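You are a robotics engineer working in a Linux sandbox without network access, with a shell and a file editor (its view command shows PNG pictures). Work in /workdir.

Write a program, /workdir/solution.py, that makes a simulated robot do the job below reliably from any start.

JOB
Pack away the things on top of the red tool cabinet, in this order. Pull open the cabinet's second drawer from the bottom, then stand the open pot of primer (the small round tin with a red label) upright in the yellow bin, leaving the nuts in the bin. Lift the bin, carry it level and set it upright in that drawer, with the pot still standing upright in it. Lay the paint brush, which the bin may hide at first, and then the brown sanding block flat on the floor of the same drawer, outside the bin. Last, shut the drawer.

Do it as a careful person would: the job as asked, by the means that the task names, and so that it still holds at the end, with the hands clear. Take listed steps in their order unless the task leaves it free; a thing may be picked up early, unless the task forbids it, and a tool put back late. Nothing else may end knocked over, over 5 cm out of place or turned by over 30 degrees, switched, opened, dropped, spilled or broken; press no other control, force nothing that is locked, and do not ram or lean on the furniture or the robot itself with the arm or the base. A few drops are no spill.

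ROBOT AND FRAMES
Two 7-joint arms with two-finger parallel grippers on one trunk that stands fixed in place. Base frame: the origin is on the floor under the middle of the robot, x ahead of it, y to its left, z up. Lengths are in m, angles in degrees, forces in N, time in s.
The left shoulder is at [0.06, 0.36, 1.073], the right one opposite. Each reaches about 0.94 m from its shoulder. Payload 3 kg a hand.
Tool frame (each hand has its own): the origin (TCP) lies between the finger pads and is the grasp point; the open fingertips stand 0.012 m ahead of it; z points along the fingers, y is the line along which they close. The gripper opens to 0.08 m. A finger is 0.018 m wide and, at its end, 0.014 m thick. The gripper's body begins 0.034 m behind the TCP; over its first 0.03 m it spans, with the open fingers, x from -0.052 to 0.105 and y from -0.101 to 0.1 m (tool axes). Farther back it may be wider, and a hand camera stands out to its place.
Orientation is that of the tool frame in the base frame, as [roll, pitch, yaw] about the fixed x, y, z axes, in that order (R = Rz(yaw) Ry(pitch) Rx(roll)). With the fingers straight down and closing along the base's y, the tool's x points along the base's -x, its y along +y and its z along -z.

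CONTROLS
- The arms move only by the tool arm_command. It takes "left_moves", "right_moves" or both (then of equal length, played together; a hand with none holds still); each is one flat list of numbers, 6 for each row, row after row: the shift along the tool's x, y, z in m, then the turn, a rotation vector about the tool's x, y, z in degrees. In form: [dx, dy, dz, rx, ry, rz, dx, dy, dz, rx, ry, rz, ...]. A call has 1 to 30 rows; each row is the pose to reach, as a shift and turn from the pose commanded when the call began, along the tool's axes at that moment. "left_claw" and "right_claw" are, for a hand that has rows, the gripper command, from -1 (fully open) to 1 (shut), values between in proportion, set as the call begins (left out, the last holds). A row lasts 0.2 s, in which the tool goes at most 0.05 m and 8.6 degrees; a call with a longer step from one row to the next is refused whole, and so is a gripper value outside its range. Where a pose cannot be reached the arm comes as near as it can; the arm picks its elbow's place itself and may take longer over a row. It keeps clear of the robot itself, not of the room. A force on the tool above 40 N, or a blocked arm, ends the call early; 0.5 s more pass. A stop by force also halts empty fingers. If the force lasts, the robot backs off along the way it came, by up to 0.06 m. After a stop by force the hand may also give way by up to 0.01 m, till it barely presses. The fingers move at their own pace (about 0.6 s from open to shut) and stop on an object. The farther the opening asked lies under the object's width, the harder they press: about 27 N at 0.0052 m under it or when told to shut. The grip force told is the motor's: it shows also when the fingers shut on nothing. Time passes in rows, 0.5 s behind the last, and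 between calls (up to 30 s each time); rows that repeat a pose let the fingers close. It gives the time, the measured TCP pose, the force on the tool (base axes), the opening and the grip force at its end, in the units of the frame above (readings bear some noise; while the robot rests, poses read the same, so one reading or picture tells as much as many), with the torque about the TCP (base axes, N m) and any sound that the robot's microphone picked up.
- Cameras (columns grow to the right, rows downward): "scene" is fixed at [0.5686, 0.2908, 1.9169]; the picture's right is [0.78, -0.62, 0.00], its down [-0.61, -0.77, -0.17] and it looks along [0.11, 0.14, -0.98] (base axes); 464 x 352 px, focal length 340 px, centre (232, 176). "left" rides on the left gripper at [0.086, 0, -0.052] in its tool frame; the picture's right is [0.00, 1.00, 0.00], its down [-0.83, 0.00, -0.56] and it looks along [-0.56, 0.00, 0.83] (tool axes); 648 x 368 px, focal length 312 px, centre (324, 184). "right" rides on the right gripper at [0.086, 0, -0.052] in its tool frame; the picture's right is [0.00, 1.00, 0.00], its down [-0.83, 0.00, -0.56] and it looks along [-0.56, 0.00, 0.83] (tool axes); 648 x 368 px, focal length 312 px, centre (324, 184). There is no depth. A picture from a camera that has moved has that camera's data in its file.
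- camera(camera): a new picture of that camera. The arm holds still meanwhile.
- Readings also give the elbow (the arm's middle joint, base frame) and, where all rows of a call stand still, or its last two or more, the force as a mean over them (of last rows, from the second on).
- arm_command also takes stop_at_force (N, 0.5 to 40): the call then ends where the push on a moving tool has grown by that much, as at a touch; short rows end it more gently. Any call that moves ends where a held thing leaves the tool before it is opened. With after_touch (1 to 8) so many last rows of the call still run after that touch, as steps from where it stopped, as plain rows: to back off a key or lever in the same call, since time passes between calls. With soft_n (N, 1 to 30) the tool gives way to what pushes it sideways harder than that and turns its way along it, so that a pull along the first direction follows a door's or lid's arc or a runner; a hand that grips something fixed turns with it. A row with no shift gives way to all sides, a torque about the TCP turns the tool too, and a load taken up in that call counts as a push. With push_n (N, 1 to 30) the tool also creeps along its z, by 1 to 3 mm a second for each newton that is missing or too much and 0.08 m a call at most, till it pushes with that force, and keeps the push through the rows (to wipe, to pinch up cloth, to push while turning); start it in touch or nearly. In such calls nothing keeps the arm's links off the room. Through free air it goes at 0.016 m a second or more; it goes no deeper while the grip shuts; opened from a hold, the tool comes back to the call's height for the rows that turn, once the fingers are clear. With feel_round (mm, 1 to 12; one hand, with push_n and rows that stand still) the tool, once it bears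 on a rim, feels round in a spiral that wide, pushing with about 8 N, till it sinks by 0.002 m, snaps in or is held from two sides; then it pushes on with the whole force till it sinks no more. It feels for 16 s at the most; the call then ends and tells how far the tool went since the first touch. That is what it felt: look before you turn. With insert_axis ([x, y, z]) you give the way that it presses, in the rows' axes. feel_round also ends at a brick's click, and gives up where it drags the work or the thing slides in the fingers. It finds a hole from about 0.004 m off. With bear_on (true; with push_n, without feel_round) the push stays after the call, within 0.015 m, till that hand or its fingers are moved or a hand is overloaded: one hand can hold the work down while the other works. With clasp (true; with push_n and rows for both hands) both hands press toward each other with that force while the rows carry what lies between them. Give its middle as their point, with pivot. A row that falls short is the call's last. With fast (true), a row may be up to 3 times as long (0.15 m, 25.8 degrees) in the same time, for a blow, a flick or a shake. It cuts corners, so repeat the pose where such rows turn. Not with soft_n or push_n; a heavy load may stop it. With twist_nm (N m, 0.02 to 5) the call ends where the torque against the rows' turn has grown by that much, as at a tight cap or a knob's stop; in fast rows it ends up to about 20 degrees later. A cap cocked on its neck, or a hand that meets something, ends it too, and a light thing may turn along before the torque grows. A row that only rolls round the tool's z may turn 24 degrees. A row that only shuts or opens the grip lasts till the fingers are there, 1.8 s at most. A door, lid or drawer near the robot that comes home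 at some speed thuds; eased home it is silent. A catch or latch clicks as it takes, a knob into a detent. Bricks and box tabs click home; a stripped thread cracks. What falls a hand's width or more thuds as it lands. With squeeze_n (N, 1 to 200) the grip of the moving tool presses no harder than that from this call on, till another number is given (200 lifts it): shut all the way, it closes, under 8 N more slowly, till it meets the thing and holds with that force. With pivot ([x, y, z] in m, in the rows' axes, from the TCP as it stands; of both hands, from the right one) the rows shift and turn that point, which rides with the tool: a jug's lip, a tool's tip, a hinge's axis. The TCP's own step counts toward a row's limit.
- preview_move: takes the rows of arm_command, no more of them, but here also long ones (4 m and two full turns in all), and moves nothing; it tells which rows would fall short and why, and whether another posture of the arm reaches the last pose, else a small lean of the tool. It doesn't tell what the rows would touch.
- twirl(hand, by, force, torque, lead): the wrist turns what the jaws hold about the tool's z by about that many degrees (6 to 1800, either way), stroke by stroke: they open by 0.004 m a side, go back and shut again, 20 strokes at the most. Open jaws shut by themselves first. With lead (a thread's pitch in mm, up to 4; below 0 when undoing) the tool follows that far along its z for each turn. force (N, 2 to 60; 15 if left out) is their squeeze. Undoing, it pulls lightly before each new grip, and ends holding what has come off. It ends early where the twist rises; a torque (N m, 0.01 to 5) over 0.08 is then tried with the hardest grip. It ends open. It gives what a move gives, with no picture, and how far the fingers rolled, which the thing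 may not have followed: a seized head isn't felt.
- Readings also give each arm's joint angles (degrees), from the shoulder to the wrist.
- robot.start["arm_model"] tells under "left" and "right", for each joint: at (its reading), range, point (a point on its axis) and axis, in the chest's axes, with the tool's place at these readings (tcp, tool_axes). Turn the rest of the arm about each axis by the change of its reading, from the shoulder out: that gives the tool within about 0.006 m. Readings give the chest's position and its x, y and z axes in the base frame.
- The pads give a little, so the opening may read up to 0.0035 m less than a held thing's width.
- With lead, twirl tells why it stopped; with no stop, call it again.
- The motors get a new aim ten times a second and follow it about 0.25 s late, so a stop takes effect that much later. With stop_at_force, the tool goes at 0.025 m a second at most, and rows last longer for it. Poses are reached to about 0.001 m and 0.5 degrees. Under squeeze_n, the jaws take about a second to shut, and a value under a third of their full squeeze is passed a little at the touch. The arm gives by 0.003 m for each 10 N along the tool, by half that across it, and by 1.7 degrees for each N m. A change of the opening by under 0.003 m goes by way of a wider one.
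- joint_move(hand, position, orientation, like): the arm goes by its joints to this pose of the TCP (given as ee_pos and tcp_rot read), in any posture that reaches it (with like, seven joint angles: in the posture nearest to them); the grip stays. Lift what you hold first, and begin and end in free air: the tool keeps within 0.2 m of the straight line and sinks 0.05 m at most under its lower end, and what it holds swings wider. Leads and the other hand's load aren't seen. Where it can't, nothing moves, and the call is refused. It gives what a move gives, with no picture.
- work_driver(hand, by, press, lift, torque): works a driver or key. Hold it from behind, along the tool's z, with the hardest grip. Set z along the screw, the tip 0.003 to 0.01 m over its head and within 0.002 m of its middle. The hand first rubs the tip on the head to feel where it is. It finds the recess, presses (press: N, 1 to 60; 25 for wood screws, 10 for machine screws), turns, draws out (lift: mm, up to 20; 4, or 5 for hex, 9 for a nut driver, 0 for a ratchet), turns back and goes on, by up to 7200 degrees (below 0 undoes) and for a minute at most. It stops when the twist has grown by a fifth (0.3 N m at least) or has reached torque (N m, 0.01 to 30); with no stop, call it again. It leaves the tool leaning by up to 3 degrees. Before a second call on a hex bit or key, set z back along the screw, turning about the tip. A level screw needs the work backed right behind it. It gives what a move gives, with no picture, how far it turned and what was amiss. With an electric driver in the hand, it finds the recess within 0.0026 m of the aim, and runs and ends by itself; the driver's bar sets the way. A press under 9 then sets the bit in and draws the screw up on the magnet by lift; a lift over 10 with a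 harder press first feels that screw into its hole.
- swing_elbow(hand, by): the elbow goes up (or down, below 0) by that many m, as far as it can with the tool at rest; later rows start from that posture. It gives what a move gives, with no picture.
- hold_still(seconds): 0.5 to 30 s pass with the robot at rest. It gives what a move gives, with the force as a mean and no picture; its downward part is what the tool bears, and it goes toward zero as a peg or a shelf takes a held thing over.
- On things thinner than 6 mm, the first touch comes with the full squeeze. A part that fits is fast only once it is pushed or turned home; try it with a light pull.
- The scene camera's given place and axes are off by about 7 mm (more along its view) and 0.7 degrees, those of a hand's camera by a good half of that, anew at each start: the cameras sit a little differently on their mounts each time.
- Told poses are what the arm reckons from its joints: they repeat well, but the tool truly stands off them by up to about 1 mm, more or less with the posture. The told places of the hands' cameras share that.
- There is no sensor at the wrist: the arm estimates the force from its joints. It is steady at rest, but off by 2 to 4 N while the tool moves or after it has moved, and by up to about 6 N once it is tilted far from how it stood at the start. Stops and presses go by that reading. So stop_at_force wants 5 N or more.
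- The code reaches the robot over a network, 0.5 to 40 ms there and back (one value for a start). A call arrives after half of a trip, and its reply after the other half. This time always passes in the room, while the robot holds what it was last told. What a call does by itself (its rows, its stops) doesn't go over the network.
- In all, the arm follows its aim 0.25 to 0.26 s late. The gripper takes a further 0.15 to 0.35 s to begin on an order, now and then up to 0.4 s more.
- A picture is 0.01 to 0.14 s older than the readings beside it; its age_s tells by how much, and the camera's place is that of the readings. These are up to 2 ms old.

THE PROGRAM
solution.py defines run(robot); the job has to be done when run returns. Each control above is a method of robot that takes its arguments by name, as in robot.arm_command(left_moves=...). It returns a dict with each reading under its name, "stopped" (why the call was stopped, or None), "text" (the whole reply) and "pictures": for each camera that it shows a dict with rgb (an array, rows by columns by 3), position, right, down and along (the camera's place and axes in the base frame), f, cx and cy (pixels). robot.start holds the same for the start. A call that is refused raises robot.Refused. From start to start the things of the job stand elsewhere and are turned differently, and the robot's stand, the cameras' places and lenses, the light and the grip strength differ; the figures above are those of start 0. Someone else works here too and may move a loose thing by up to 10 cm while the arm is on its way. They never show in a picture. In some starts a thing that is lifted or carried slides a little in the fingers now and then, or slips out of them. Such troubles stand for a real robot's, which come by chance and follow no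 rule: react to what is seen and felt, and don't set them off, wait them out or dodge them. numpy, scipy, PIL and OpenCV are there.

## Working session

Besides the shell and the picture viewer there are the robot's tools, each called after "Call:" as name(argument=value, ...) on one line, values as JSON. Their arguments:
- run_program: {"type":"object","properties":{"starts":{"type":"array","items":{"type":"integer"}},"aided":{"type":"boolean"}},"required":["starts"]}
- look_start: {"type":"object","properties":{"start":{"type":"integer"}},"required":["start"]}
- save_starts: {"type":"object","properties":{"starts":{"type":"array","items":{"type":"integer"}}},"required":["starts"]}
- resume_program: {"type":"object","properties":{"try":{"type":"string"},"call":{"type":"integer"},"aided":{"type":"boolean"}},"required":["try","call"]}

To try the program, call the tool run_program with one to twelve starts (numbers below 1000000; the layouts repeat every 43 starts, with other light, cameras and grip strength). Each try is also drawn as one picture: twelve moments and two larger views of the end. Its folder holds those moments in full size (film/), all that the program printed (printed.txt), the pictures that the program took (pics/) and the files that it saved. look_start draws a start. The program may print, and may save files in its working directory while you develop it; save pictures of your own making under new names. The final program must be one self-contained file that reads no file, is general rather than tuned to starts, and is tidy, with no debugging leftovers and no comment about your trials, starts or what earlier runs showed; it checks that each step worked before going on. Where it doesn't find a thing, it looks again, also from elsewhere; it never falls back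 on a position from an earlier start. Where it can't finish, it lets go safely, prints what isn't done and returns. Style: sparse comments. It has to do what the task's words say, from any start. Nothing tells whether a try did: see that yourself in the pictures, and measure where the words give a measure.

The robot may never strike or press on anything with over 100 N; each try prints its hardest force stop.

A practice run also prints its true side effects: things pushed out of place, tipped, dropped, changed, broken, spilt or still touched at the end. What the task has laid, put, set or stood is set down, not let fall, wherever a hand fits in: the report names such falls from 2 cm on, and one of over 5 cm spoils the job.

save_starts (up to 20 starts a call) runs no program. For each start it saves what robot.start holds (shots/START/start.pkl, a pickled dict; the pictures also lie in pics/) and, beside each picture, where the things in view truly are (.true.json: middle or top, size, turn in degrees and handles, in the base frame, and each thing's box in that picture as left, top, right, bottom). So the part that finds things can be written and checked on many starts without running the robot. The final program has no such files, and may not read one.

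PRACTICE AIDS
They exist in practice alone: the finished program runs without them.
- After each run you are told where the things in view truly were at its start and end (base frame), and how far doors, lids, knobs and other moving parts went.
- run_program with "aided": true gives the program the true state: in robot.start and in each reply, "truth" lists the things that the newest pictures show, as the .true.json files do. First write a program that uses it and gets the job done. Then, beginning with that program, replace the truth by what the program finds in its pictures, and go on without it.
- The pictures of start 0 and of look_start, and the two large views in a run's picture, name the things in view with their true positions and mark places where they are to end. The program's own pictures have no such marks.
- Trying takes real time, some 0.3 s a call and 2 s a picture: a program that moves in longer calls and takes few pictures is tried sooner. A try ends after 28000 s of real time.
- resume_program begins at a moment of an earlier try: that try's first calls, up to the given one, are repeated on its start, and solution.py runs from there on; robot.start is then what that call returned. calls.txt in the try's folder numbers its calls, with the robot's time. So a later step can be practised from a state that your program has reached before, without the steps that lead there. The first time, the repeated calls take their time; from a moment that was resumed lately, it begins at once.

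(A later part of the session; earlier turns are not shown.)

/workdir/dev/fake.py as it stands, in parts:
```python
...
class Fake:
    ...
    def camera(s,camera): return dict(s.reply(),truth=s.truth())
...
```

```bash
cd /workdir && ls dev/p*.py && grep -n "def \|^class " dev/p5*.py dev/p6*.py dev/p7*.py | cut -c1-150
```

```text
dev/p0_head.py
dev/p1_kin.py
dev/p2_plan.py
dev/p3_arm.py
dev/p4_things.py
dev/p5_eyes.py
dev/p5_view.py
dev/p6_job.py
dev/p7_run.py
dev/pk.py
dev/p5_eyes.py:9:def rim_marks(count=40):
dev/p5_eyes.py:17:def guess_cabinet(view):
dev/p5_eyes.py:40:def fit_rim(view, C, camera_doubt, cabinet_doubt, pivot=np.eye(4)):
dev/p5_eyes.py:49:    def place(x):
dev/p5_eyes.py:54:    def misses(x):
dev/p5_eyes.py:73:def drawer_out(view, C):
dev/p5_eyes.py:78:    def share(colour, x):
dev/p5_eyes.py:88:def polish_pot(view, T, window):
dev/p5_eyes.py:95:    def ridge(offsets):
dev/p5_eyes.py:107:def first_guesses(view, thing, area, evidence):
dev/p5_eyes.py:121:def evidence_for(view, thing, area):
dev/p5_eyes.py:130:def sight(view, thing, area, guess=None):
dev/p5_eyes.py:135:    def at(x):
dev/p5_eyes.py:138:    def score(x):
dev/p5_eyes.py:167:def plausible(thing, sighting, expected):
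dev/p5_eyes.py:173:def absent(view, thing, area):
dev/p5_eyes.py:180:class Eyes:
dev/p5_eyes.py:183:    def __init__(self, job):
dev/p5_eyes.py:189:    def picture(self, camera):
dev/p5_eyes.py:193:    def view(self, camera):
dev/p5_eyes.py:200:    def find_cabinet(self):
dev/p5_eyes.py:207:    def measure_cabinet(self, arm):
dev/p5_eyes.py:220:    def align_scene(self):
dev/p5_eyes.py:225:    def areas(self, thing):
dev/p5_eyes.py:235:    def discover(self, view, thing):
dev/p5_eyes.py:242:    def recognise(self, view, thing):
dev/p5_eyes.py:257:    def follow(self, view, thing):
dev/p5_eyes.py:274:    def update(self, view, things):
dev/p5_eyes.py:293:    def survey(self, camera="scene"):
dev/p5_eyes.py:296:    def drawer(self):
dev/p5_eyes.py:302:    def inspect(self, arm, thing):
dev/p5_eyes.py:307:    def look_past(self, camera, held, things):
dev/p5_view.py:5:def climb(score, start, steps, rounds=5):
dev/p5_view.py:25:def nudge(x):
dev/p5_view.py:30:def pick(image, pixels):
dev/p5_view.py:36:class View:
dev/p5_view.py:39:    def __init__(self, picture, correction=np.eye(4)):
dev/p5_view.py:57:    def place(self, T):
dev/p5_view.py:60:    def pixels(self, points):
dev/p5_view.py:64:    def rays(self, pixels=None):
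dev/p5_view.py:69:    def lift(self, pixels, z):
dev/p5_view.py:73:    def hide(self, boxes=(), body=()):
dev/p5_view.py:88:    def cover(self, thing, T):
dev/p5_view.py:93:    def shows(self, points):
dev/p5_view.py:96:    def window(self, area, height):
dev/p5_view.py:105:    def outlines(self, parts, T):
dev/p5_view.py:108:    def stencil(self, parts, T, scale=1):
dev/p5_view.py:115:    def total(self, image, parts, T):
dev/p5_view.py:118:    def area_of(self, parts, T):
dev/p5_view.py:122:def hand_correction(picture, tool, opening):
dev/p5_view.py:139:    def residuals(x):
dev/p6_job.py:10:class Planner:
dev/p6_job.py:13:    def __init__(self, arms, things):
dev/p6_job.py:18:    def other(self, arm):
dev/p6_job.py:21:    def place_of(self, thing):
dev/p6_job.py:30:    def rides(self, thing, carrier):
dev/p6_job.py:33:    def weight_of(self, thing):
dev/p6_job.py:36:    def put(self, thing, T, error=np.inf):
dev/p6_job.py:42:    def set_out(self, out):
dev/p6_job.py:48:    def boxes(self, without=None, grow=0.0):
dev/p6_job.py:58:    def space(self, arm, boxes, riding=HAND_BALLS):
dev/p6_job.py:62:    def tool_gaps(self, poses, boxes, riding):
dev/p6_job.py:67:    def best_stroke(self, strokes, boxes, enough=8):
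dev/p6_job.py:80:    def across_drawer(self):
dev/p6_job.py:86:    def handle_stroke(self, out):
dev/p6_job.py:94:    def hook_stroke(self, out):
dev/p6_job.py:105:    def wall_stroke(self, out):
dev/p6_job.py:117:    def shut_stroke(self):
dev/p6_job.py:132:    def drag_stroke(self, thing):
dev/p6_job.py:154:    def on_mat(self, T, outline):
dev/p6_job.py:158:    def places_in_bin(self):
dev/p6_job.py:161:    def places_in_drawer(self, thing):
dev/p6_job.py:187:    def places_on_top(self, thing, arm):
dev/p6_job.py:198:    def free_places(self, thing, places, ample=.025):
dev/p6_job.py:202:    def nearest_arm(self, T):
dev/p6_job.py:205:    def carry_way(self, arm, A, B, style):
dev/p6_job.py:222:    def trace(self, thing, arm, grasp, place, style, start=None, held=False, guide=None):
dev/p6_job.py:250:    def grips(self, thing):
dev/p6_job.py:266:    def styles(self, thing, place):
dev/p6_job.py:276:    def plan_move(self, thing, places, grips, start=None, effort=70):
dev/p6_job.py:310:    def can_fill(self, arm, bin_pose):
dev/p6_job.py:316:    def out_of_the_way(self, places, thing, ample):
dev/p6_job.py:322:    def places_for_bin(self, arm):
dev/p6_job.py:327:    def places(self, thing, goal, arm=None):
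dev/p6_job.py:334:    def plan_for(self, thing, goal, **options):
dev/p6_job.py:337:    def detours(self, thing, goal):
dev/p6_job.py:349:    def plan_detour(self, thing, goal):
dev/p6_job.py:362:    def viewpoint(self, target, span, used=()):
dev/p7_run.py:3:class Job(Planner):
dev/p7_run.py:6:    def __init__(self, robot):
dev/p7_run.py:12:    def go(self, arm, goals):
dev/p7_run.py:23:    def choose_parking(self):
dev/p7_run.py:40:    def park(self, *arms):
dev/p7_run.py:45:    def looks_at(self, target, span, count):
dev/p7_run.py:57:    def search(self, thing):
dev/p7_run.py:67:    def find(self, *things):
dev/p7_run.py:74:    def get_bearings(self):
dev/p7_run.py:88:    def begin(self, stroke, opening):
dev/p7_run.py:97:    def squeeze(self, arm, **options):
dev/p7_run.py:101:    def inward(self, way):
dev/p7_run.py:104:    def short_of(self, arm, T):
dev/p7_run.py:108:    def check_drawer(self):
dev/p7_run.py:115:    def run_drawer(self, stroke, out, opening, width, away):
dev/p7_run.py:129:    def draw_out(self, stroke, out):
dev/p7_run.py:137:    def first_stroke(plan, outs):
dev/p7_run.py:140:    def open_drawer(self):
dev/p7_run.py:152:    def push_home(self, stroke):
dev/p7_run.py:161:    def shut_drawer(self):
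dev/p7_run.py:178:    def drag(self, thing, stroke):
dev/p7_run.py:192:    def aim(self, thing, plan):
dev/p7_run.py:209:    def take(self, thing, plan):
dev/p7_run.py:225:    def let_go(plan):
dev/p7_run.py:229:    def note_held(self, thing, plan):
dev/p7_run.py:233:    def lift(self, thing, plan):
dev/p7_run.py:242:    def advance(self, thing, plan, first, last, **options):
dev/p7_run.py:251:    def look_ahead(self, thing, plan):
dev/p7_run.py:259:    def replan(self, thing, plan, goal):
dev/p7_run.py:274:    def set_down(self, thing, arm, height):
dev/p7_run.py:283:    def transport(self, thing, plan, goal):
dev/p7_run.py:309:    def release(self, thing, plan, place):
dev/p7_run.py:321:    def drop_of(self, thing):
dev/p7_run.py:326:    def move(self, thing, plan, goal):
dev/p7_run.py:343:    def bring(self, thing, goal):
dev/p7_run.py:365:    def give_up(self):
dev/p7_run.py:376:def persist(step, tries=4):
dev/p7_run.py:385:def run(robot):
```

```bash
cd /workdir && tail -3 runs/046_start233/calls.txt; tail -3 runs/048_start237/calls.txt; tail -3 runs/047_start237/calls.txt; ls runs/044_start233/pics | tail -40 | tr '\n' ' '; echo; ls runs/044_start237/pics | tail -30 | tr '\n' ' '
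```

```text
218 414.2 s arm_command
219 415.5 s arm_command
220 416.8 s arm_command
192 385.6 s arm_command
193 386.9 s arm_command
194 390.1 s arm_command
172 326.1 s arm_command
173 327.8 s arm_command
174 330.4 s arm_command
190_scene.json 190_scene.png 197_right.json 197_right.png 209_scene.json 209_scene.png 216_scene.json 216_scene.png 217_right.json 217_right.png 227_scene.json 227_scene.png 228_right.json 228_right.png 241_scene.json 241_scene.png 242_scene.json 242_scene.png 248_scene.json 248_scene.png 249_right.json 249_right.png 262_scene.json 262_scene.png 268_scene.json 268_scene.png 269_right.json 269_right.png 278_scene.json 278_scene.png 279_right.json 279_right.png 296_scene.json 296_scene.png 297_scene.json 297_scene.png 320_scene.json 320_scene.png 343_scene.json 343_scene.png 
187_scene.json 187_scene.png 188_scene.json 188_scene.png 197_scene.json 197_scene.png 198_left.json 198_left.png 211_scene.json 211_scene.png 219_scene.json 219_scene.png 220_left.json 220_left.png 232_scene.json 232_scene.png 239_scene.json 239_scene.png 240_left.json 240_left.png 251_scene.json 251_scene.png 252_left.json 252_left.png 265_scene.json 265_scene.png 266_scene.json 266_scene.png 288_scene.json 288_scene.png 
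```

```bash
cd /workdir && sed -n 186,400p dev/p7_run.py
```

```text
                arm.slide(shift(z=-.008) @ touch, .004, stop_at_force=5)
                arm.slide(shift(z=arm.T[2, 3] - touch[2, 3]) @ end, .008, 2, push_n=8,
                          insert_axis=(-arm.T[2, :3]).tolist())
                self.put(thing, shift(*(arm.T - touch)[:2, 3]) @ thing.pose)
            arm.slide(shift(z=.04) @ arm.T @ shift(z=-.02))

    def aim(self, thing, plan):
        """Takes the open hand over a thing and fits the plan to what it sees from there. Gives that plan, or None."""
        arm, planned = plan.arm, thing.pose
        self.park(self.other(arm))
        arm.grip(.08)
        self.go(arm, plan.trail[0])
        self.eyes.survey()
        for _ in range(3):
            if not self.eyes.inspect(arm, thing) or not np.less(gap(planned, thing.pose), (.03, 15)).all():
                return None
            plan = self.trace(thing, arm, plan.grasp, plan.place, plan.style, arm.q, guide=plan.trail)
            if plan is None or gap(planned, thing.pose)[0] < .01:
                break
            planned = thing.pose
            arm.slide(plan.path[0])
        return plan

    def take(self, thing, plan):
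        """Grips a thing from the hover. Tells whether the fingers hold it."""
        arm, G = plan.arm, plan.path[plan.taken]
        if plan.grasp.opening < .08:
            arm.grip(plan.grasp.opening)
        if not arm.slide(plan.path[1], stop_at_force=8) and arm.slide(G, stop_at_force=8):
            arm.slide(arm.T @ shift(z=-.001))
        if gap(arm.T, G)[0] < .007:
            self.squeeze(arm)
            if arm.holds() and abs(arm.opening - plan.grasp.width) < .008:
                return True
        self.let_go(plan)
        thing.error = np.inf
        return False

    @staticmethod
    def let_go(plan):
        plan.arm.grip(min(.08, plan.grasp.width + .025))
        plan.arm.slide(plan.arm.T @ shift(z=-.06))

    def note_held(self, thing, plan):
        T = plan.arm.T @ inv(plan.hold)
        self.put(thing, flat(*T[:3, 3], yaw_of(T)))

    def lift(self, thing, plan):
        """Raises a gripped thing. Tells whether it came along; a heavy one has to be felt."""
        arm, weight = plan.arm, self.weight_of(thing)
        before = arm.read("ft_force")[2]
        stopped = arm.slide(plan.path[plan.taken + 1], step=.005, angle=1.5)
        self.note_held(thing, plan)
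        HELD(self, thing, plan, "lifted")  #D
        return not stopped and arm.holds() and (weight < 3 or before - arm.read("ft_force")[2] > .3 * weight)

    def advance(self, thing, plan, first, last, **options):
        """Carries a thing along a part of its plan, either way. Tells whether it got there in the fingers."""
        way = 1 if last >= first else -1
        part, space = slice(first + way, last + way, way), self.space(plan.arm, self.boxes(without=thing))
        arrived = plan.arm.carry(space, plan.path[part], plan.trail[part], **options)
        self.note_held(thing, plan)
        HELD(self, thing, plan, "advance")  #D
        return arrived

    def look_ahead(self, thing, plan):
        """Looks whether anything about the place of a held thing has been moved."""
        on_top = plan.place[2, 3] > MAT - .1
        near = [t for t in self.things if t is not thing and not self.rides(t, thing)
                and t.pose is not None and (t.pose[2, 3] > MAT - .1) == on_top]
        for camera in ("scene", plan.arm.side) if near else ():
            self.eyes.look_past(camera, thing, near)

    def replan(self, thing, plan, goal):
        """A plan from where a thing is held: to the same place if that is still good, else to another."""
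        arm, place, fresh = plan.arm, plan.place, None
        if goal == "bin":
            place = min((T for _, T in self.places(thing, goal)), key=lambda T: gap(T, plan.place)[1], default=None)
        if place is not None:
            fresh = self.trace(thing, arm, plan.grasp, place, plan.style._replace(spin=0), arm.q, True,
                               plan.trail[plan.over:])
        for other in dict.fromkeys([goal, "top"]):
            if fresh is None:
                LOG("REPLAN", other)  #D
                goal = other
                fresh = self.plan_move(thing, self.places(thing, goal, arm), [(0, arm, plan.grasp)], arm.q)
        return fresh, goal

    def set_down(self, thing, arm, height):
        """Lowers a thing that hangs about so high till it bears. One that touches early is pressed flat."""
        resting = shift(z=-height) @ arm.T
        for push in (5, 9, 9, 9):
            before, limit = arm.T[2, 3], push + .9 * self.weight_of(thing)
            stopped = arm.slide(shift(z=-.012) @ resting, step=.0015, stop_at_force=limit)
            if not stopped or arm.T[2, 3] < resting[2, 3] + .008 or push > 5 and arm.T[2, 3] > before - .003:
                return

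    def transport(self, thing, plan, goal):
        """Lifts a gripped thing, carries it over its place, looks at that once more and lowers it.

        Gives the place, or None if the thing did not get there."""
        arm, lifted = plan.arm, plan.taken + 1
        if not self.lift(thing, plan):
            LOG("NOT LIFTED")  #D
            return None
        if not self.advance(thing, plan, lifted, plan.over):
            if arm.holds():
                reached = np.argmin([gap(T, arm.T)[0] for T in plan.path[lifted:plan.over + 1]])
                LOG("BACK")  #D
                self.advance(thing, plan, lifted + reached, lifted)
            return None
        for _ in range(4):
            self.look_ahead(thing, plan)
            plan, goal = self.replan(thing, plan, goal)
            if plan is None:
                break
            guard = {"stop_at_force": 8} if goal == "bin" else {}
            if gap(plan.path[plan.over], arm.T)[0] < .025 and self.advance(thing, plan, 0, plan.low, **guard):
                return plan.place
            if not arm.holds() or not self.advance(thing, plan, 0, plan.over):
                break
        return None

    def release(self, thing, plan, place):
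        """Sets a thing down at the place that it hangs over, or else where it is, and frees the hand."""
        if plan.arm.holds():
            self.set_down(thing, plan.arm, self.drop_of(thing) if place is None else LOWERING)
            HELD(self, thing, plan, "down")  #D
        thing.fell = not plan.arm.holds()
        if place is None or thing.fell:
            self.put(thing, shift(z=-self.drop_of(thing)) @ thing.pose)
        else:
            self.put(thing, place, .006)
        self.let_go(plan)

    def drop_of(self, thing):
        """How high a held thing hangs over the mat or the drawer's floor."""
        x, _, z = apply(inv(self.cabinet), thing.pose[:3, 3])
        return z - (MAT if x > .03 and z > MAT - .1 else DRAWER_FLOOR)

    def move(self, thing, plan, goal):
        NOTE(self, thing, plan)  #D
        try:
            aimed = self.aim(thing, plan)
        except Trouble:
            aimed = None
        if aimed and self.take(thing, aimed):
            place = None
            try:
                place = self.transport(thing, aimed, goal)
            finally:
                self.release(thing, aimed, place)
            thing.detours += goal == "top"
        else:
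            LOG("FAILED", "aim" if not aimed else "take")  #D
            self.failed.append(plan.path[plan.taken])

    def bring(self, thing, goal):
        """Moves a thing to the bin or the drawer. One that fell there is taken up again and set down properly."""
        needed = (self.bin, self.pot) if thing in (self.bin, self.pot) else (thing,)
        for attempt in range(16):
            self.find(*needed)
            if thing is self.bin and self.place_of(self.pot) != "bin":
                raise Trouble("the pot no longer stands in the bin")
            there, fell, thing.fell = self.place_of(thing) == goal, thing.fell, False
            if there and not fell:
                return
            if plan := self.plan_for(thing, goal, effort=70 + 20 * attempt):
                self.move(thing, plan, goal)
            elif there:
                return
            elif stroke := self.drag_stroke(thing):
                self.drag(thing, stroke)
            elif detour := self.plan_detour(thing, goal):
                self.move(*detour, "top")
            else:
                raise Trouble(f"no arm can move the {thing.name}")
        raise Trouble(f"the {thing.name} did not get into the {goal}")

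    def give_up(self):
        """Frees the hands; loads have been set down by then."""
        try:
            for arm in self.arms:
                arm.grip(arm.opening + .02)
                if arm.parked is not None:
                    self.park(arm)
        except (Trouble, self.robot.Refused) as trouble:
            print(f"An arm stays where it is: {trouble}.")


def persist(step, tries=4):
    """Does a step, and takes it up anew where an arm was blocked on its way."""
    for _ in range(tries - 1):
        with contextlib.suppress(Blocked):
            return step()
        LOG("BLOCKED")  #D
    return step()


def run(robot):
    job = Job(robot)
    steps = [("find the tool cabinet", job.get_bearings),
             ("open the drawer", job.open_drawer),
             ("stand the pot in the bin", lambda: job.bring(job.pot, "bin")),
             ("set the bin in the drawer", lambda: job.bring(job.bin, "drawer")),
             ("lay the brush in the drawer", lambda: job.bring(job.brush, "drawer")),
             ("lay the sanding block in the drawer", lambda: job.bring(job.block, "drawer")),
             ("shut the drawer", job.shut_drawer)]
    for i, (_, step) in enumerate(steps):
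        try:
            persist(step)
        except (Trouble, robot.Refused) as trouble:
            job.give_up()
            print(f"Stopped: {trouble}. Not done: {', '.join(name for name, _ in steps[i:])}.")
            return
```

```bash
cd /workdir && paste <(sed -n '205,220p' runs/044_start233/calls.txt) <(sed -n '205,220p' runs/046_start233/calls.txt); echo; diff <(head -220 runs/044_start233/calls.txt) runs/046_start233/calls.txt | head -8; echo; diff <(head -194 runs/044_start237/calls.txt) runs/048_start237/calls.txt | head; echo; diff <(head -174 runs/044_start237/calls.txt) runs/047_start237/calls.txt | head; grep -n "def holds" -A14 dev/p3_arm.py; grep -n "def follow" -A40 dev/p3_arm.py | head -90
```

```text
205 384.5 s joint_move	205 385.2 s joint_move
206 386.2 s joint_move	206 386.8 s joint_move
207 386.2 s camera	207 386.9 s camera
208 387.2 s camera	208 387.9 s camera
209 397.6 s arm_command	209 398.4 s arm_command
210 399.2 s joint_move	210 400.7 s joint_move
211 401.5 s joint_move	211 402.2 s joint_move
212 403.1 s joint_move	212 403.8 s joint_move
213 404.8 s joint_move	213 405.4 s joint_move
214 404.8 s camera	214 405.4 s camera
215 405.8 s camera	215 406.4 s camera
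216 408.3 s arm_command	216 409.6 s arm_command
217 411.3 s arm_command	217 412.5 s arm_command
218 413.2 s arm_command	218 414.2 s arm_command
219 415.3 s arm_command	219 415.5 s arm_command
220 417.5 s arm_command	220 416.8 s arm_command

115,149c115,149
< 115 187.3 s arm_command
< 116 188.2 s arm_command
< 117 188.2 s camera
< 118 188.8 s camera
< 119 195.3 s arm_command
< 120 200.5 s arm_command
< 121 202.2 s arm_command

194c194
< 194 389.6 s arm_command
---
> 194 390.1 s arm_command

39:    def holds(self):
40-        """Whether something keeps the shut fingers apart."""
41-        return self.opening > .0008
42-
43-    def riding(self):
44-        return np.vstack([HAND_BALLS, finger_balls(self.opening)])
45-
46-    def body(self, q=None):
47-        centres, radii, _ = self.kin.body(self.q if q is None else q, self.riding())
48-        return np.column_stack([centres[0], radii])
49-
50-    def call(self, control, **arguments):
51-        reply = getattr(self.robot, control)(**arguments)
52-        self.readings.update(reply)
53-        DBG(self, control, arguments, reply)  #D
```

```bash
cd /workdir && grep -n -A42 "#169 " runs/043_start226/log.txt | cut -c1-200 | sed -E 's/ T\[[^]]*\]//; s/ q\[[^]]*\]//' | grep -v "joint dq" | head -40; cat runs/043_start226/printed.txt | head -5; ls runs/043_start226 | grep -v pkl; sed -n 225,320p dev/p5_eyes.py
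```

```text
171:SEE #169 s pot- n0.82/0.02/0.05 15mm 0d | bin+ n0.91/0.20 5mm -0d
172-SEE #170 r pot+ n1.00/0.79/0.26 3mm 0d | bin+ n0.87/0.38 5mm -0d
173-  #171 279.0 r arm_c moves=9 p[0.356, -0.039, 0.45] F[-1.7, -1.9, -0.6] w0.0 23.2 STOP row 8: the held thing left the tool heard: thud
174-HELD advance brush [0.382, -0.042, 0.374] tilt 0 slid [-7. -2. 70.] w 0.0 pot tilt 0
175-  #173 281.0 r arm_c moves=4 claw=-0.88 p[0.357, -0.038, 0.451] F[-0.5, -1.1, 1.0] w0.0753 0.1 
176-  #174 282.1 r arm_c moves=3 p[0.369, -0.038, 0.509] F[-2.1, -0.9, 0.6] w0.0753 0.1 
184-SEE #182 s pot+ n0.85/0.45/0.16 3mm 0d | bin+ n0.82/0.64 5mm -0d | brush+ n0.99/0.80 4mm 0d | block+ n0.99/0.89 4mm 1d
185-PLAN brush right cost 1.71 grasp [0.035 0.    0.015] tilt -12 place [-0.164  0.01   0.366] 180 (0.04, 0.02, 0.0, 0.0) 12 cpu 43
186-  #183 299.0 r arm_c moves=4 claw=-1.0 p[0.237, -0.312, 1.199] F[0.2, 0.2, 1.1] w0.08 0.1 
195-SEE #192 s pot- n0.89/0.11/0.10 3mm 0d | bin+ n0.86/0.28 5mm -0d | brush-  4mm 0d | block+ n0.99/0.89 4mm 1d
196-SEE #193 r brush+ n0.89/0.23 12mm -2d
197-FAILED aim
206-SEE #202 s pot+ n0.86/0.45/0.16 3mm 0d | bin+ n0.82/0.64 5mm -0d | brush+ n0.99/0.76 4mm -1d | block+ n0.99/0.89 4mm 1d
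207-SEE #203 s pot+ n0.86/0.45/0.16 3mm 0d | bin+ n0.82/0.65 5mm -0d | brush+ n0.99/0.76 4mm -1d | block+ n0.99/0.89 4mm 1d
208-PLAN sanding block left cost 0.84 grasp [0.    0.    0.026] tilt -0 place [-0.164  0.13   0.366] 90 (0.04, 0.02, 0.0, 0.0) 45 cpu 61
209-  #204 342.6 l arm_c moves=4 claw=-1.0 p[0.237, 0.313, 1.199] F[-2.1, -1.2, 0.6] w0.0796 0.0 
All things are packed away and the drawer is shut.
calls.txt
film
film.png
log.txt
pics
printed.txt
solution.py
    def areas(self, thing):
        job = self.job
        areas = {"top": Area(job.cabinet @ shift(.26, 0, MAT), (.216, .326))}
        if job.out > .15:
            areas["drawer"] = Area(job.cabinet @ shift((DRAWER_FRONT + .06 - job.out) / 2, 0, DRAWER_FLOOR),
                                   ((job.out + .06 - DRAWER_FRONT) / 2, .285))
        if thing is job.pot and job.bin.pose is not None:
            areas["bin"] = Area(job.bin.pose @ shift(z=NUTS), (.11, .068), YELLOW)
        return areas

    def discover(self, view, thing):
        """The best plain sighting of a thing wherever it may stand, or None."""
        found = [(name == "bin", sight(view, thing, area)) for name, area in self.areas(thing).items()]
        SIGHT(thing, found)  #D
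        found = [(inside, s.fit * s.shown ** .3, s) for inside, s in found if plausible(thing, s, expected=False)]
        return max(found, key=lambda f: f[:2])[2] if found else None

    def recognise(self, view, thing):
        """A sighting of a thing at or near its last place, or None. Forgets that place if it is plainly empty."""
        area = self.areas(thing).get(self.job.place_of(thing))
        if area is None:
            return None
        sighting = sight(view, thing, area, thing.pose)
        SIGHT(thing, [("near", sighting)])  #D
        if sighting.pose is not None:
            way = gap(sighting.pose, thing.pose)[0]
            if way < .14 and plausible(thing, sighting, expected=way < .03):
                return sighting
        if absent(view, thing, area):
            self.job.put(thing, None)
        return None

    def follow(self, view, thing):
        """Moves a thing to where the view shows it. Tells whether it was seen."""
        sighting = None if thing.pose is None else self.recognise(view, thing)
        if thing.pose is None:
            sighting = self.discover(view, thing)
        if sighting is None:
            return False
        T, before = sighting.pose, thing.pose
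        error = .005 * np.linalg.norm(T[:3, 3] - view.eye) / sighting.shown ** 2
        if before is not None:
            spin = wrap((yaw_of(T) - yaw_of(before)) * 360 / thing.period) * thing.period / 360 if thing.period else 0
            T = flat(*T[:3, 3], yaw_of(before) + spin)
            if error > 1.5 * thing.error and gap(T, before)[0] + np.radians(abs(spin)) * thing.half[0] < 2.5 * error:
                return True
        self.job.put(thing, T, error)
        return True

    def update(self, view, things):
        """Follows some things in a view. Gives those that were seen."""
        job, seen = self.job, []
        fixed = furniture(job.cabinet, job.out)
        view.hide(fixed[:1] + fixed[6:12] + STAND)
        rim = view.stencil([corners(*spans, (MAT, RIM)) for spans in (
            ((.02, .046), (-.35, .35)), ((.475, .5), (-.35, .35)),
            ((.02, .5), (-.35, -.324)), ((.02, .5), (.324, .35)))], job.cabinet)
        view.colours = np.where(rim & (view.colours == RED), CABINET, view.colours)
        for thing in (job.bin, job.pot, job.block, job.brush):
            if thing in things and self.follow(view, thing):
                seen.append(thing)
            if thing is job.bin and thing.pose is not None:
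                view.hide(thing.boxes())
            if thing is job.pot and thing.pose is not None:
                view.cover(thing, thing.pose)
        CHECK(self, view, things, seen)  #D
        return seen

    def survey(self, camera="scene"):
        return self.update(self.view(camera), self.job.things)

    def drawer(self):
        """How far the scene camera sees the drawer stand out; None if it doesn't."""
        view, fixed = self.view("scene"), furniture(self.job.cabinet, 0)
        view.hide(fixed[:1] + fixed[6:8] + STAND)
        return drawer_out(view, self.job.cabinet)

    def inspect(self, arm, thing):
        """Measures a thing anew from close by. Tells whether it was seen."""
        thing.error = np.inf
        return thing in self.update(self.view(arm.side), [thing])

    def look_past(self, camera, held, things):
        view = self.view(camera)
        view.cover(held, held.pose)
        return self.update(view, things)
```

```bash
cd /workdir && sed -n '126,185p' runs/044_start234/calls.txt | awk '{printf "%s %s %s; ", $1,$2,substr($4,1,5)}'; echo; ls runs/044_start234/pics/*.png | xargs -n1 basename | tr '\n' ' '
```

```text
126 225.0 joint; 127 226.5 joint; 128 226.5 camer; 129 227.4 camer; 130 229.4 arm_c; 131 232.6 arm_c; 132 234.3 arm_c; 133 235.8 arm_c; 134 239.6 arm_c; 135 243.5 arm_c; 136 245.5 arm_c; 137 249.0 arm_c; 138 250.9 arm_c; 139 250.9 camer; 140 251.7 camer; 141 253.5 arm_c; 142 255.4 arm_c; 143 256.7 arm_c; 144 258.1 joint; 145 259.4 joint; 146 260.8 joint; 147 262.1 joint; 148 263.5 joint; 149 263.5 camer; 150 267.1 arm_c; 151 268.8 joint; 152 270.1 joint; 153 271.4 joint; 154 272.6 joint; 155 273.8 joint; 156 275.0 joint; 157 276.1 joint; 158 277.3 joint; 159 277.3 camer; 160 278.6 camer; 161 280.4 joint; 162 281.5 joint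; 163 282.6 joint; 164 283.7 joint; 165 285.2 joint; 166 286.6 joint; 167 287.9 joint; 168 289.3 joint; 169 289.3 camer; 170 290.6 camer; 171 296.3 arm_c; 172 297.8 joint; 173 299.2 joint; 174 300.6 joint; 175 302.0 joint; 176 302.1 camer; 177 303.3 camer; 178 305.4 arm_c; 179 308.7 arm_c; 180 310.4 arm_c; 181 311.9 arm_c; 182 315.0 arm_c; 183 317.4 arm_c; 184 320.5 arm_c; 185 322.4 arm_c; 
000_left.png 000_right.png 000_scene.png 002_left.png 003_right.png 004_scene.png 013_scene.png 019_left.png 025_scene.png 026_scene.png 055_scene.png 076_scene.png 077_scene.png 086_scene.png 087_left.png 098_scene.png 099_left.png 110_scene.png 111_scene.png 118_scene.png 119_left.png 145_scene.png 146_scene.png 154_scene.png 155_left.png 166_scene.png 167_left.png 176_scene.png 186_scene.png 187_left.png 196_scene.png 197_scene.png 203_scene.png 204_left.png 214_scene.png 215_left.png 229_scene.png 230_scene.png 252_scene.png 
```

```bash
cd /workdir && grep -n -E " (27[5-9]|28[0-3])\.[0-9] s" runs/043_start226/calls.txt; sed -n 160,172p runs/043_start226/log.txt | cut -c1-170 | sed -E 's/ T\[[^]]*\]//; s/ q\[[^]]*\]//'; python - <<'EOF'
from PIL import Image
a=Image.open('/workdir/runs/044_start234/pics/167_left.png'); b=Image.open('/workdir/runs/044_start234/pics/187_left.png'); c=Image.open('/workdir/runs/044_start234/pics/176_scene.png')
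W=Image.new('RGB',(648*2+464,368)); W.paste(a,(0,0)); W.paste(b,(648,0)); W.paste(c,(1296,0)); W.save('/tmp/m234.png')
EOF
```

```text
167:167 275.5 s arm_command
168:168 275.5 s camera
169:169 275.6 s camera
170:170 276.2 s camera
171:171 279.0 s arm_command
172:172 279.0 s camera
173:173 281.0 s arm_command
174:174 282.1 s arm_command
175:175 283.7 s joint_move
SEE #158 r brush+ n0.94/0.70 6mm -0d
  #159 256.4 r arm_c moves=2 stop_at_force=8 p[0.863, -0.249, 1.041] F[-1.8, -0.1, 1.2] w0.08 0.0 
  #160 259.7 r arm_c moves=4 stop_at_force=8 p[0.876, -0.25, 0.975] F[-1.2, 1.0, 3.2] w0.08 0.1 
  #161 261.6 r arm_c moves=4 claw=1.0 squeeze_n=200 p[0.876, -0.25, 0.974] F[-0.9, 1.2, 3.3] w0.0503 33.0 
  #162 263.1 r arm_c moves=5 p[0.877, -0.25, 0.995] F[0.7, -0.6, 1.6] w0.0503 32.7 
HELD lifted brush [0.848, -0.248, 0.989] tilt 0 slid [6. 1. 1.] w 0.0503 pot tilt 0
  #164 267.1 r arm_c moves=16 p[0.608, -0.17, 1.016] F[0.6, -0.4, 1.2] w0.0503 32.4 
  #165 270.4 r arm_c moves=14 p[0.372, -0.068, 1.014] F[-1.0, -0.4, 1.3] w0.0503 32.6 
  #166 273.6 r arm_c moves=13 p[0.358, -0.05, 0.735] F[-0.5, -2.2, 3.0] w0.0503 32.6 
  #167 275.5 r arm_c moves=7 p[0.358, -0.039, 0.595] F[0.7, -0.2, 1.6] w0.0503 32.2 
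HELD advance brush [0.386, -0.039, 0.582] tilt 9 slid [ 5. -0.  8.] w 0.0503 pot tilt 0
SEE #169 s pot- n0.82/0.02/0.05 15mm 0d | bin+ n0.91/0.20 5mm -0d
SEE #170 r pot+ n1.00/0.79/0.26 3mm 0d | bin+ n0.87/0.38 5mm -0d
```

Call:
resume_program(try="044_start234", call=141)

```text
start 234: the program ran to its end; ended at 253 s after 0 calls; force stops 0; side effects: none; picture: runs/049_start234/film.png
truly, at the start (base frame, m): fifth tool cabinet drawer middle [0.753, 0.329, 0.433], slid to 0.0 (shut 0.0, open 0.375); primer pot middle [0.863, 0.151, 0.997], turned 173.0 degrees; nut bin top [0.677, 0.412, 0.964], turned 40.0 degrees; nut bin middle [0.677, 0.412, 1.022], turned 40.0 degrees; paint brush middle [0.843, 0.496, 0.968], turned 134.0 degrees; sanding block middle [0.632, 0.626, 0.975], turned -131.0 degrees; nut middle [0.638, 0.469, 0.968], turned -124.0 degrees; nut middle [0.649, 0.436, 0.968], turned -97.0 degrees; nut middle [0.664, 0.492, 0.968], turned -99.0 degrees; nut middle [0.682, 0.459, 0.968], turned -86.0 degrees; nut middle [0.685, 0.408, 0.968], turned -98.0 degrees; nut middle [0.71, 0.372, 0.968], turned -139.0 degrees; nut middle [0.719, 0.432, 0.968], turned -92.0 degrees; nut middle [0.75, 0.392, 0.968], turned -109.0 degrees
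truly, at the end (base frame, m): fifth tool cabinet drawer middle [0.492, 0.068, 0.433], slid to 0.3692 (shut 0.0, open 0.375); primer pot middle [0.659, -0.034, 0.415], turned -9.0 degrees; nut bin top [0.662, -0.038, 0.37], turned 135.0 degrees; nut bin middle [0.662, -0.038, 0.429], turned 135.0 degrees; fifth tool cabinet drawer inside top [0.56, 0.136, 0.366], turned -45.0 degrees; paint brush middle [0.39, 0.238, 0.374], turned -105.0 degrees; sanding block middle [0.632, 0.626, 0.975], turned -131.0 degrees; fourth tool cabinet drawer middle [0.757, 0.333, 0.592], slid to 0.0 (shut 0.0, open 0.375); third tool cabinet drawer middle [0.757, 0.333, 0.685], slid to 0.0 (shut 0.0, open 0.375); second tool cabinet drawer middle [0.757, 0.333, 0.779], slid to 0.0 (shut 0.0, open 0.375)
truly, parts that move: fifth tool cabinet drawer slides from 0 (shut) to 375 (open) mm: 0 at the start, 0 to 369.2 on the way, 369.2 at the end; top tool cabinet drawer slides from 0 (shut) to 375 (open) mm: 0 at the start, 0 to 0 on the way, 0 at the end; second tool cabinet drawer slides from 0 (shut) to 375 (open) mm: 0 at the start, 0 to 0 on the way, 0 at the end; third tool cabinet drawer slides from 0 (shut) to 375 (open) mm: 0 at the start, 0 to 0 on the way, 0 at the end; fourth tool cabinet drawer slides from 0 (shut) to 375 (open) mm: 0 at the start, 0 to 0 on the way, 0 at the end; bottom tool cabinet drawer slides from 0 (shut) to 375 (open) mm: 0 at the start, 0 to 0 on the way, 0 at the end
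PROBE stopped in row 1 (left hand): the held thing left the tool; the commanded pose is now the measured one | 0.0 0.08 [0.3817, 0.2023, 0.595] [0.2431, -0.3596, 1.1995]
[]
```

View /tmp/m234.png

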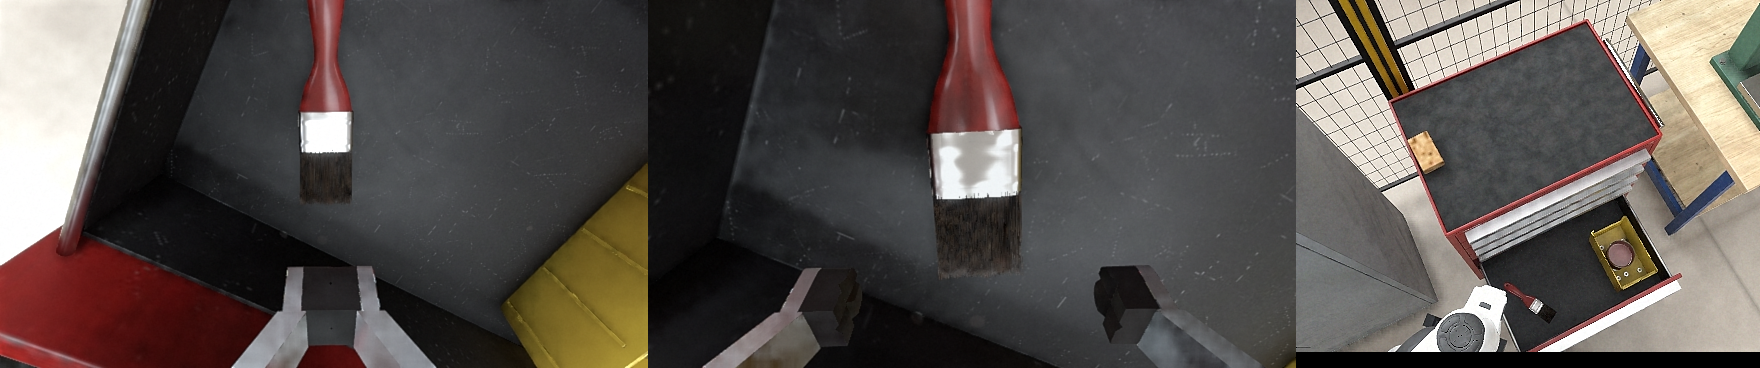

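```bash
cd /workdir && cat > solution.py <<'EOF'
def run(robot):
    s = robot.start
    print(s["text"][:700])
    robot.camera(camera="left")
EOF
grep -n "def grips" -A16 dev/p6_job.py; grep -n -i "block" dev/p4_things.py | head -20; grep -n "def block_grasps\|def bar_grasps\|def .*grasps" -A16 dev/p4_things.py | head -90
```

```text
250:    def grips(self, thing):
251-        """The ways in which an arm can take a thing where it stands, as (price, arm, grasp)."""
252-        boxes, grasps, found = self.boxes(without=thing), thing.grasps(), []
253-        poses = thing.pose @ np.array([g.T for g in grasps])
254-        fingers = finger_balls(max(g.opening for g in grasps))
255-        gaps = np.min([self.tool_gaps(poses @ shift(z=-d), boxes, fingers) for d in (0, .03, .06)], 0)
256-        for arm in self.arms:
257-            space = self.space(arm, boxes)
258-            for grasp, G, spare in zip(grasps, poses, gaps):
259-                if spare > .002:
260-                    room = space.best_room(G, G @ shift(z=-HOVER))
261-                    if room > 0:
262-                        tried = sum(np.less(gap(G, F), (.03, 20)).all() for F in self.failed)
263-                        found.append((grasp.price + strain(spare, .02) + strain(room, .04) + tried, arm, grasp))
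264-        return found
265-
266-    def styles(self, thing, place):
13:    return [block(C, (.028, -.342, .05), (.49, .342, MAT)),
14:            block(D, (.03, -.3, .33), (.45, .3, DRAWER_FLOOR)),
15:            block(C, (.028, -.342, .9), (.042, .342, RIM)), block(C, (.477, -.342, .9), (.49, .342, RIM)),
16:            block(C, (.028, -.342, .9), (.49, -.328, RIM)), block(C, (.028, .328, .9), (.49, .342, RIM)),
17:            block(C, (-.005, -.29, .625), (.03, .29, .936)), block(C, (-.005, -.29, .05), (.03, .29, .33)),
18:            block(D, (-.005, -.29, .533), (.03, .29, .558)), block(D, (.028, -.315, .34), (.046, .315, .561)),
19:            block(D, (.03, -.306, .34), (.45, -.291, .507)), block(D, (.03, .291, .34), (.45, .306, .507)),
20:            block(C, (.08, -.41, .86), (.44, -.34, .95)),
21:            block(C, (-.225, -2, 0), (.52, -.5, .9)), block(C, (-.12, -1.2, .8), (.45, -.64, 1.6)),
22:            block(C, (.02, .54, 0), (.6, 1.5, 2.2)), block(C, (.62, -2, 0), (.8, 2, 2.5))]
69:        return [block(self.pose, (-x, -y, 0), (x, y, self.height), grow)]
83:        return [block(self.pose, (0, 0, 0), (0, 0, self.height), .052 + grow)]
89:        grasps, tin = [], [block(pose(), (0, 0, 0), (0, 0, self.height), .052)]
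110:        return [block(self.pose, (-.1175, -.075, 0), (.1175, -.068, .125)),
111:                block(self.pose, (-.1175, .068, 0), (.1175, .075, .125)),
112:                block(self.pose, (-.1175, -.075, 0), (-.1, .075, .125)),
113:                block(self.pose, (.108, -.075, 0), (.1175, .075, .072))]
121:        grasps, solid = [], [block(pose(), (-.1175, -.075, 0), (.1175, .075, self.height))]
146:class Block(Thing):
147:    name, half, height, weight, period = "sanding block", (.055, .031), .03, 0.5, 180
88:    def grasps(self):
89-        grasps, tin = [], [block(pose(), (0, 0, 0), (0, 0, self.height), .052)]
90-        for side, tilt in itertools.product((-1, 1), (-45, -38, -28, 0, 8, 15, 22, 30, 38, 45)):
91-            def at(depth):
92-                return pointing(0, side * .0495, self.height - depth, 0, tilt)
93-
94-            deep = deepest(at, .031 - tip_depth(tilt), tin)
95-            grasps += [Grasp(turn("z", yaw) @ at(depth), .034, .003, abs(tilt - 10) / 80 + 50 * (.019 - depth))
96-                       for depth in np.arange(deep, .0075, -.008) for yaw in range(0, 360, 20)]
97-        return grasps
98-
99-
100-class Bin(Thing):
101-    """Its low end points along x."""
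102-    name, half, height, weight, least_fit = "bin", (.1175, .075), .125, 4.9, .55
103-    looks = (([np.vstack([corners(x, y, [h]) * (.113 + h / 28, .0715 + h / 42, 1) for h in (0, z)])
104-               for x, y, z in (((-1, 1), (-1, 1), .07), ((-1, 1), (-1, -.95), .125), ((-1, 1), (.95, 1), .125),
--
120:    def grasps(self):
121-        grasps, solid = [], [block(pose(), (-.1175, -.075, 0), (.1175, .075, self.height))]
122-        for side, yaw, tilt in itertools.product((-1, 1), (0, 180), (-10, 0, 10, 20, 28)):
123-            def at(depth):
124-                return pointing(0, side * .0695, self.height - depth, yaw, tilt)
125-
126-            depth = deepest(at, .035 - tip_depth(tilt), solid)
127-            grasps.append(Grasp(at(depth), .03, .003, abs(tilt) / 40 + 50 * (.023 - depth)))
128-        return grasps
129-
130-
131-class Brush(Thing):
132-    """Its bristles point along x."""
133-    name, half, height, weight = "brush", (.11, .026), .017, 0.5
134-    press_points = ((.035, 0, .016), (-.07, 0, .017))
135-    looks = (([np.vstack([corners([x], (-y, y), (.005, .012)) for x, y in part]) for part in (
136-        ((-.111, .005), (-.102, .013), (-.086, .0165), (-.04, .0105)), ((-.04, .0105), (-.025, .0115)),
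--
140:    def grasps(self):
141-        return [Grasp(pointing(x, 0, .001 + tip_depth(tilt), yaw, tilt), opening, width, price + abs(tilt) / 80)
142-                for x, opening, width, price in ((.035, .08, .05, 0), (-.075, .065, .03, .25))
143-                for yaw in (0, 180) for tilt in (-12, 0, 12, 24, 36)]
144-
145-
146-class Block(Thing):
147-    name, half, height, weight, period = "sanding block", (.055, .031), .03, 0.5, 180
148-    looks = (([corners((-.0545, .0545), (-.0305, .0305), (.003, .028))], (-.5, 1, 0, -.3, -1)),)
149-    press_points = ((0, 0, .03),)
150-
151:    def grasps(self):
152-        return [Grasp(pointing(0, 0, tip + tip_depth(tilt), yaw, tilt), .08, .061, 20 * tip + abs(tilt) / 80)
153-                for tip in (.003, .014) for yaw in (0, 180) for tilt in (-12, 0, 12, 24, 36)]
```

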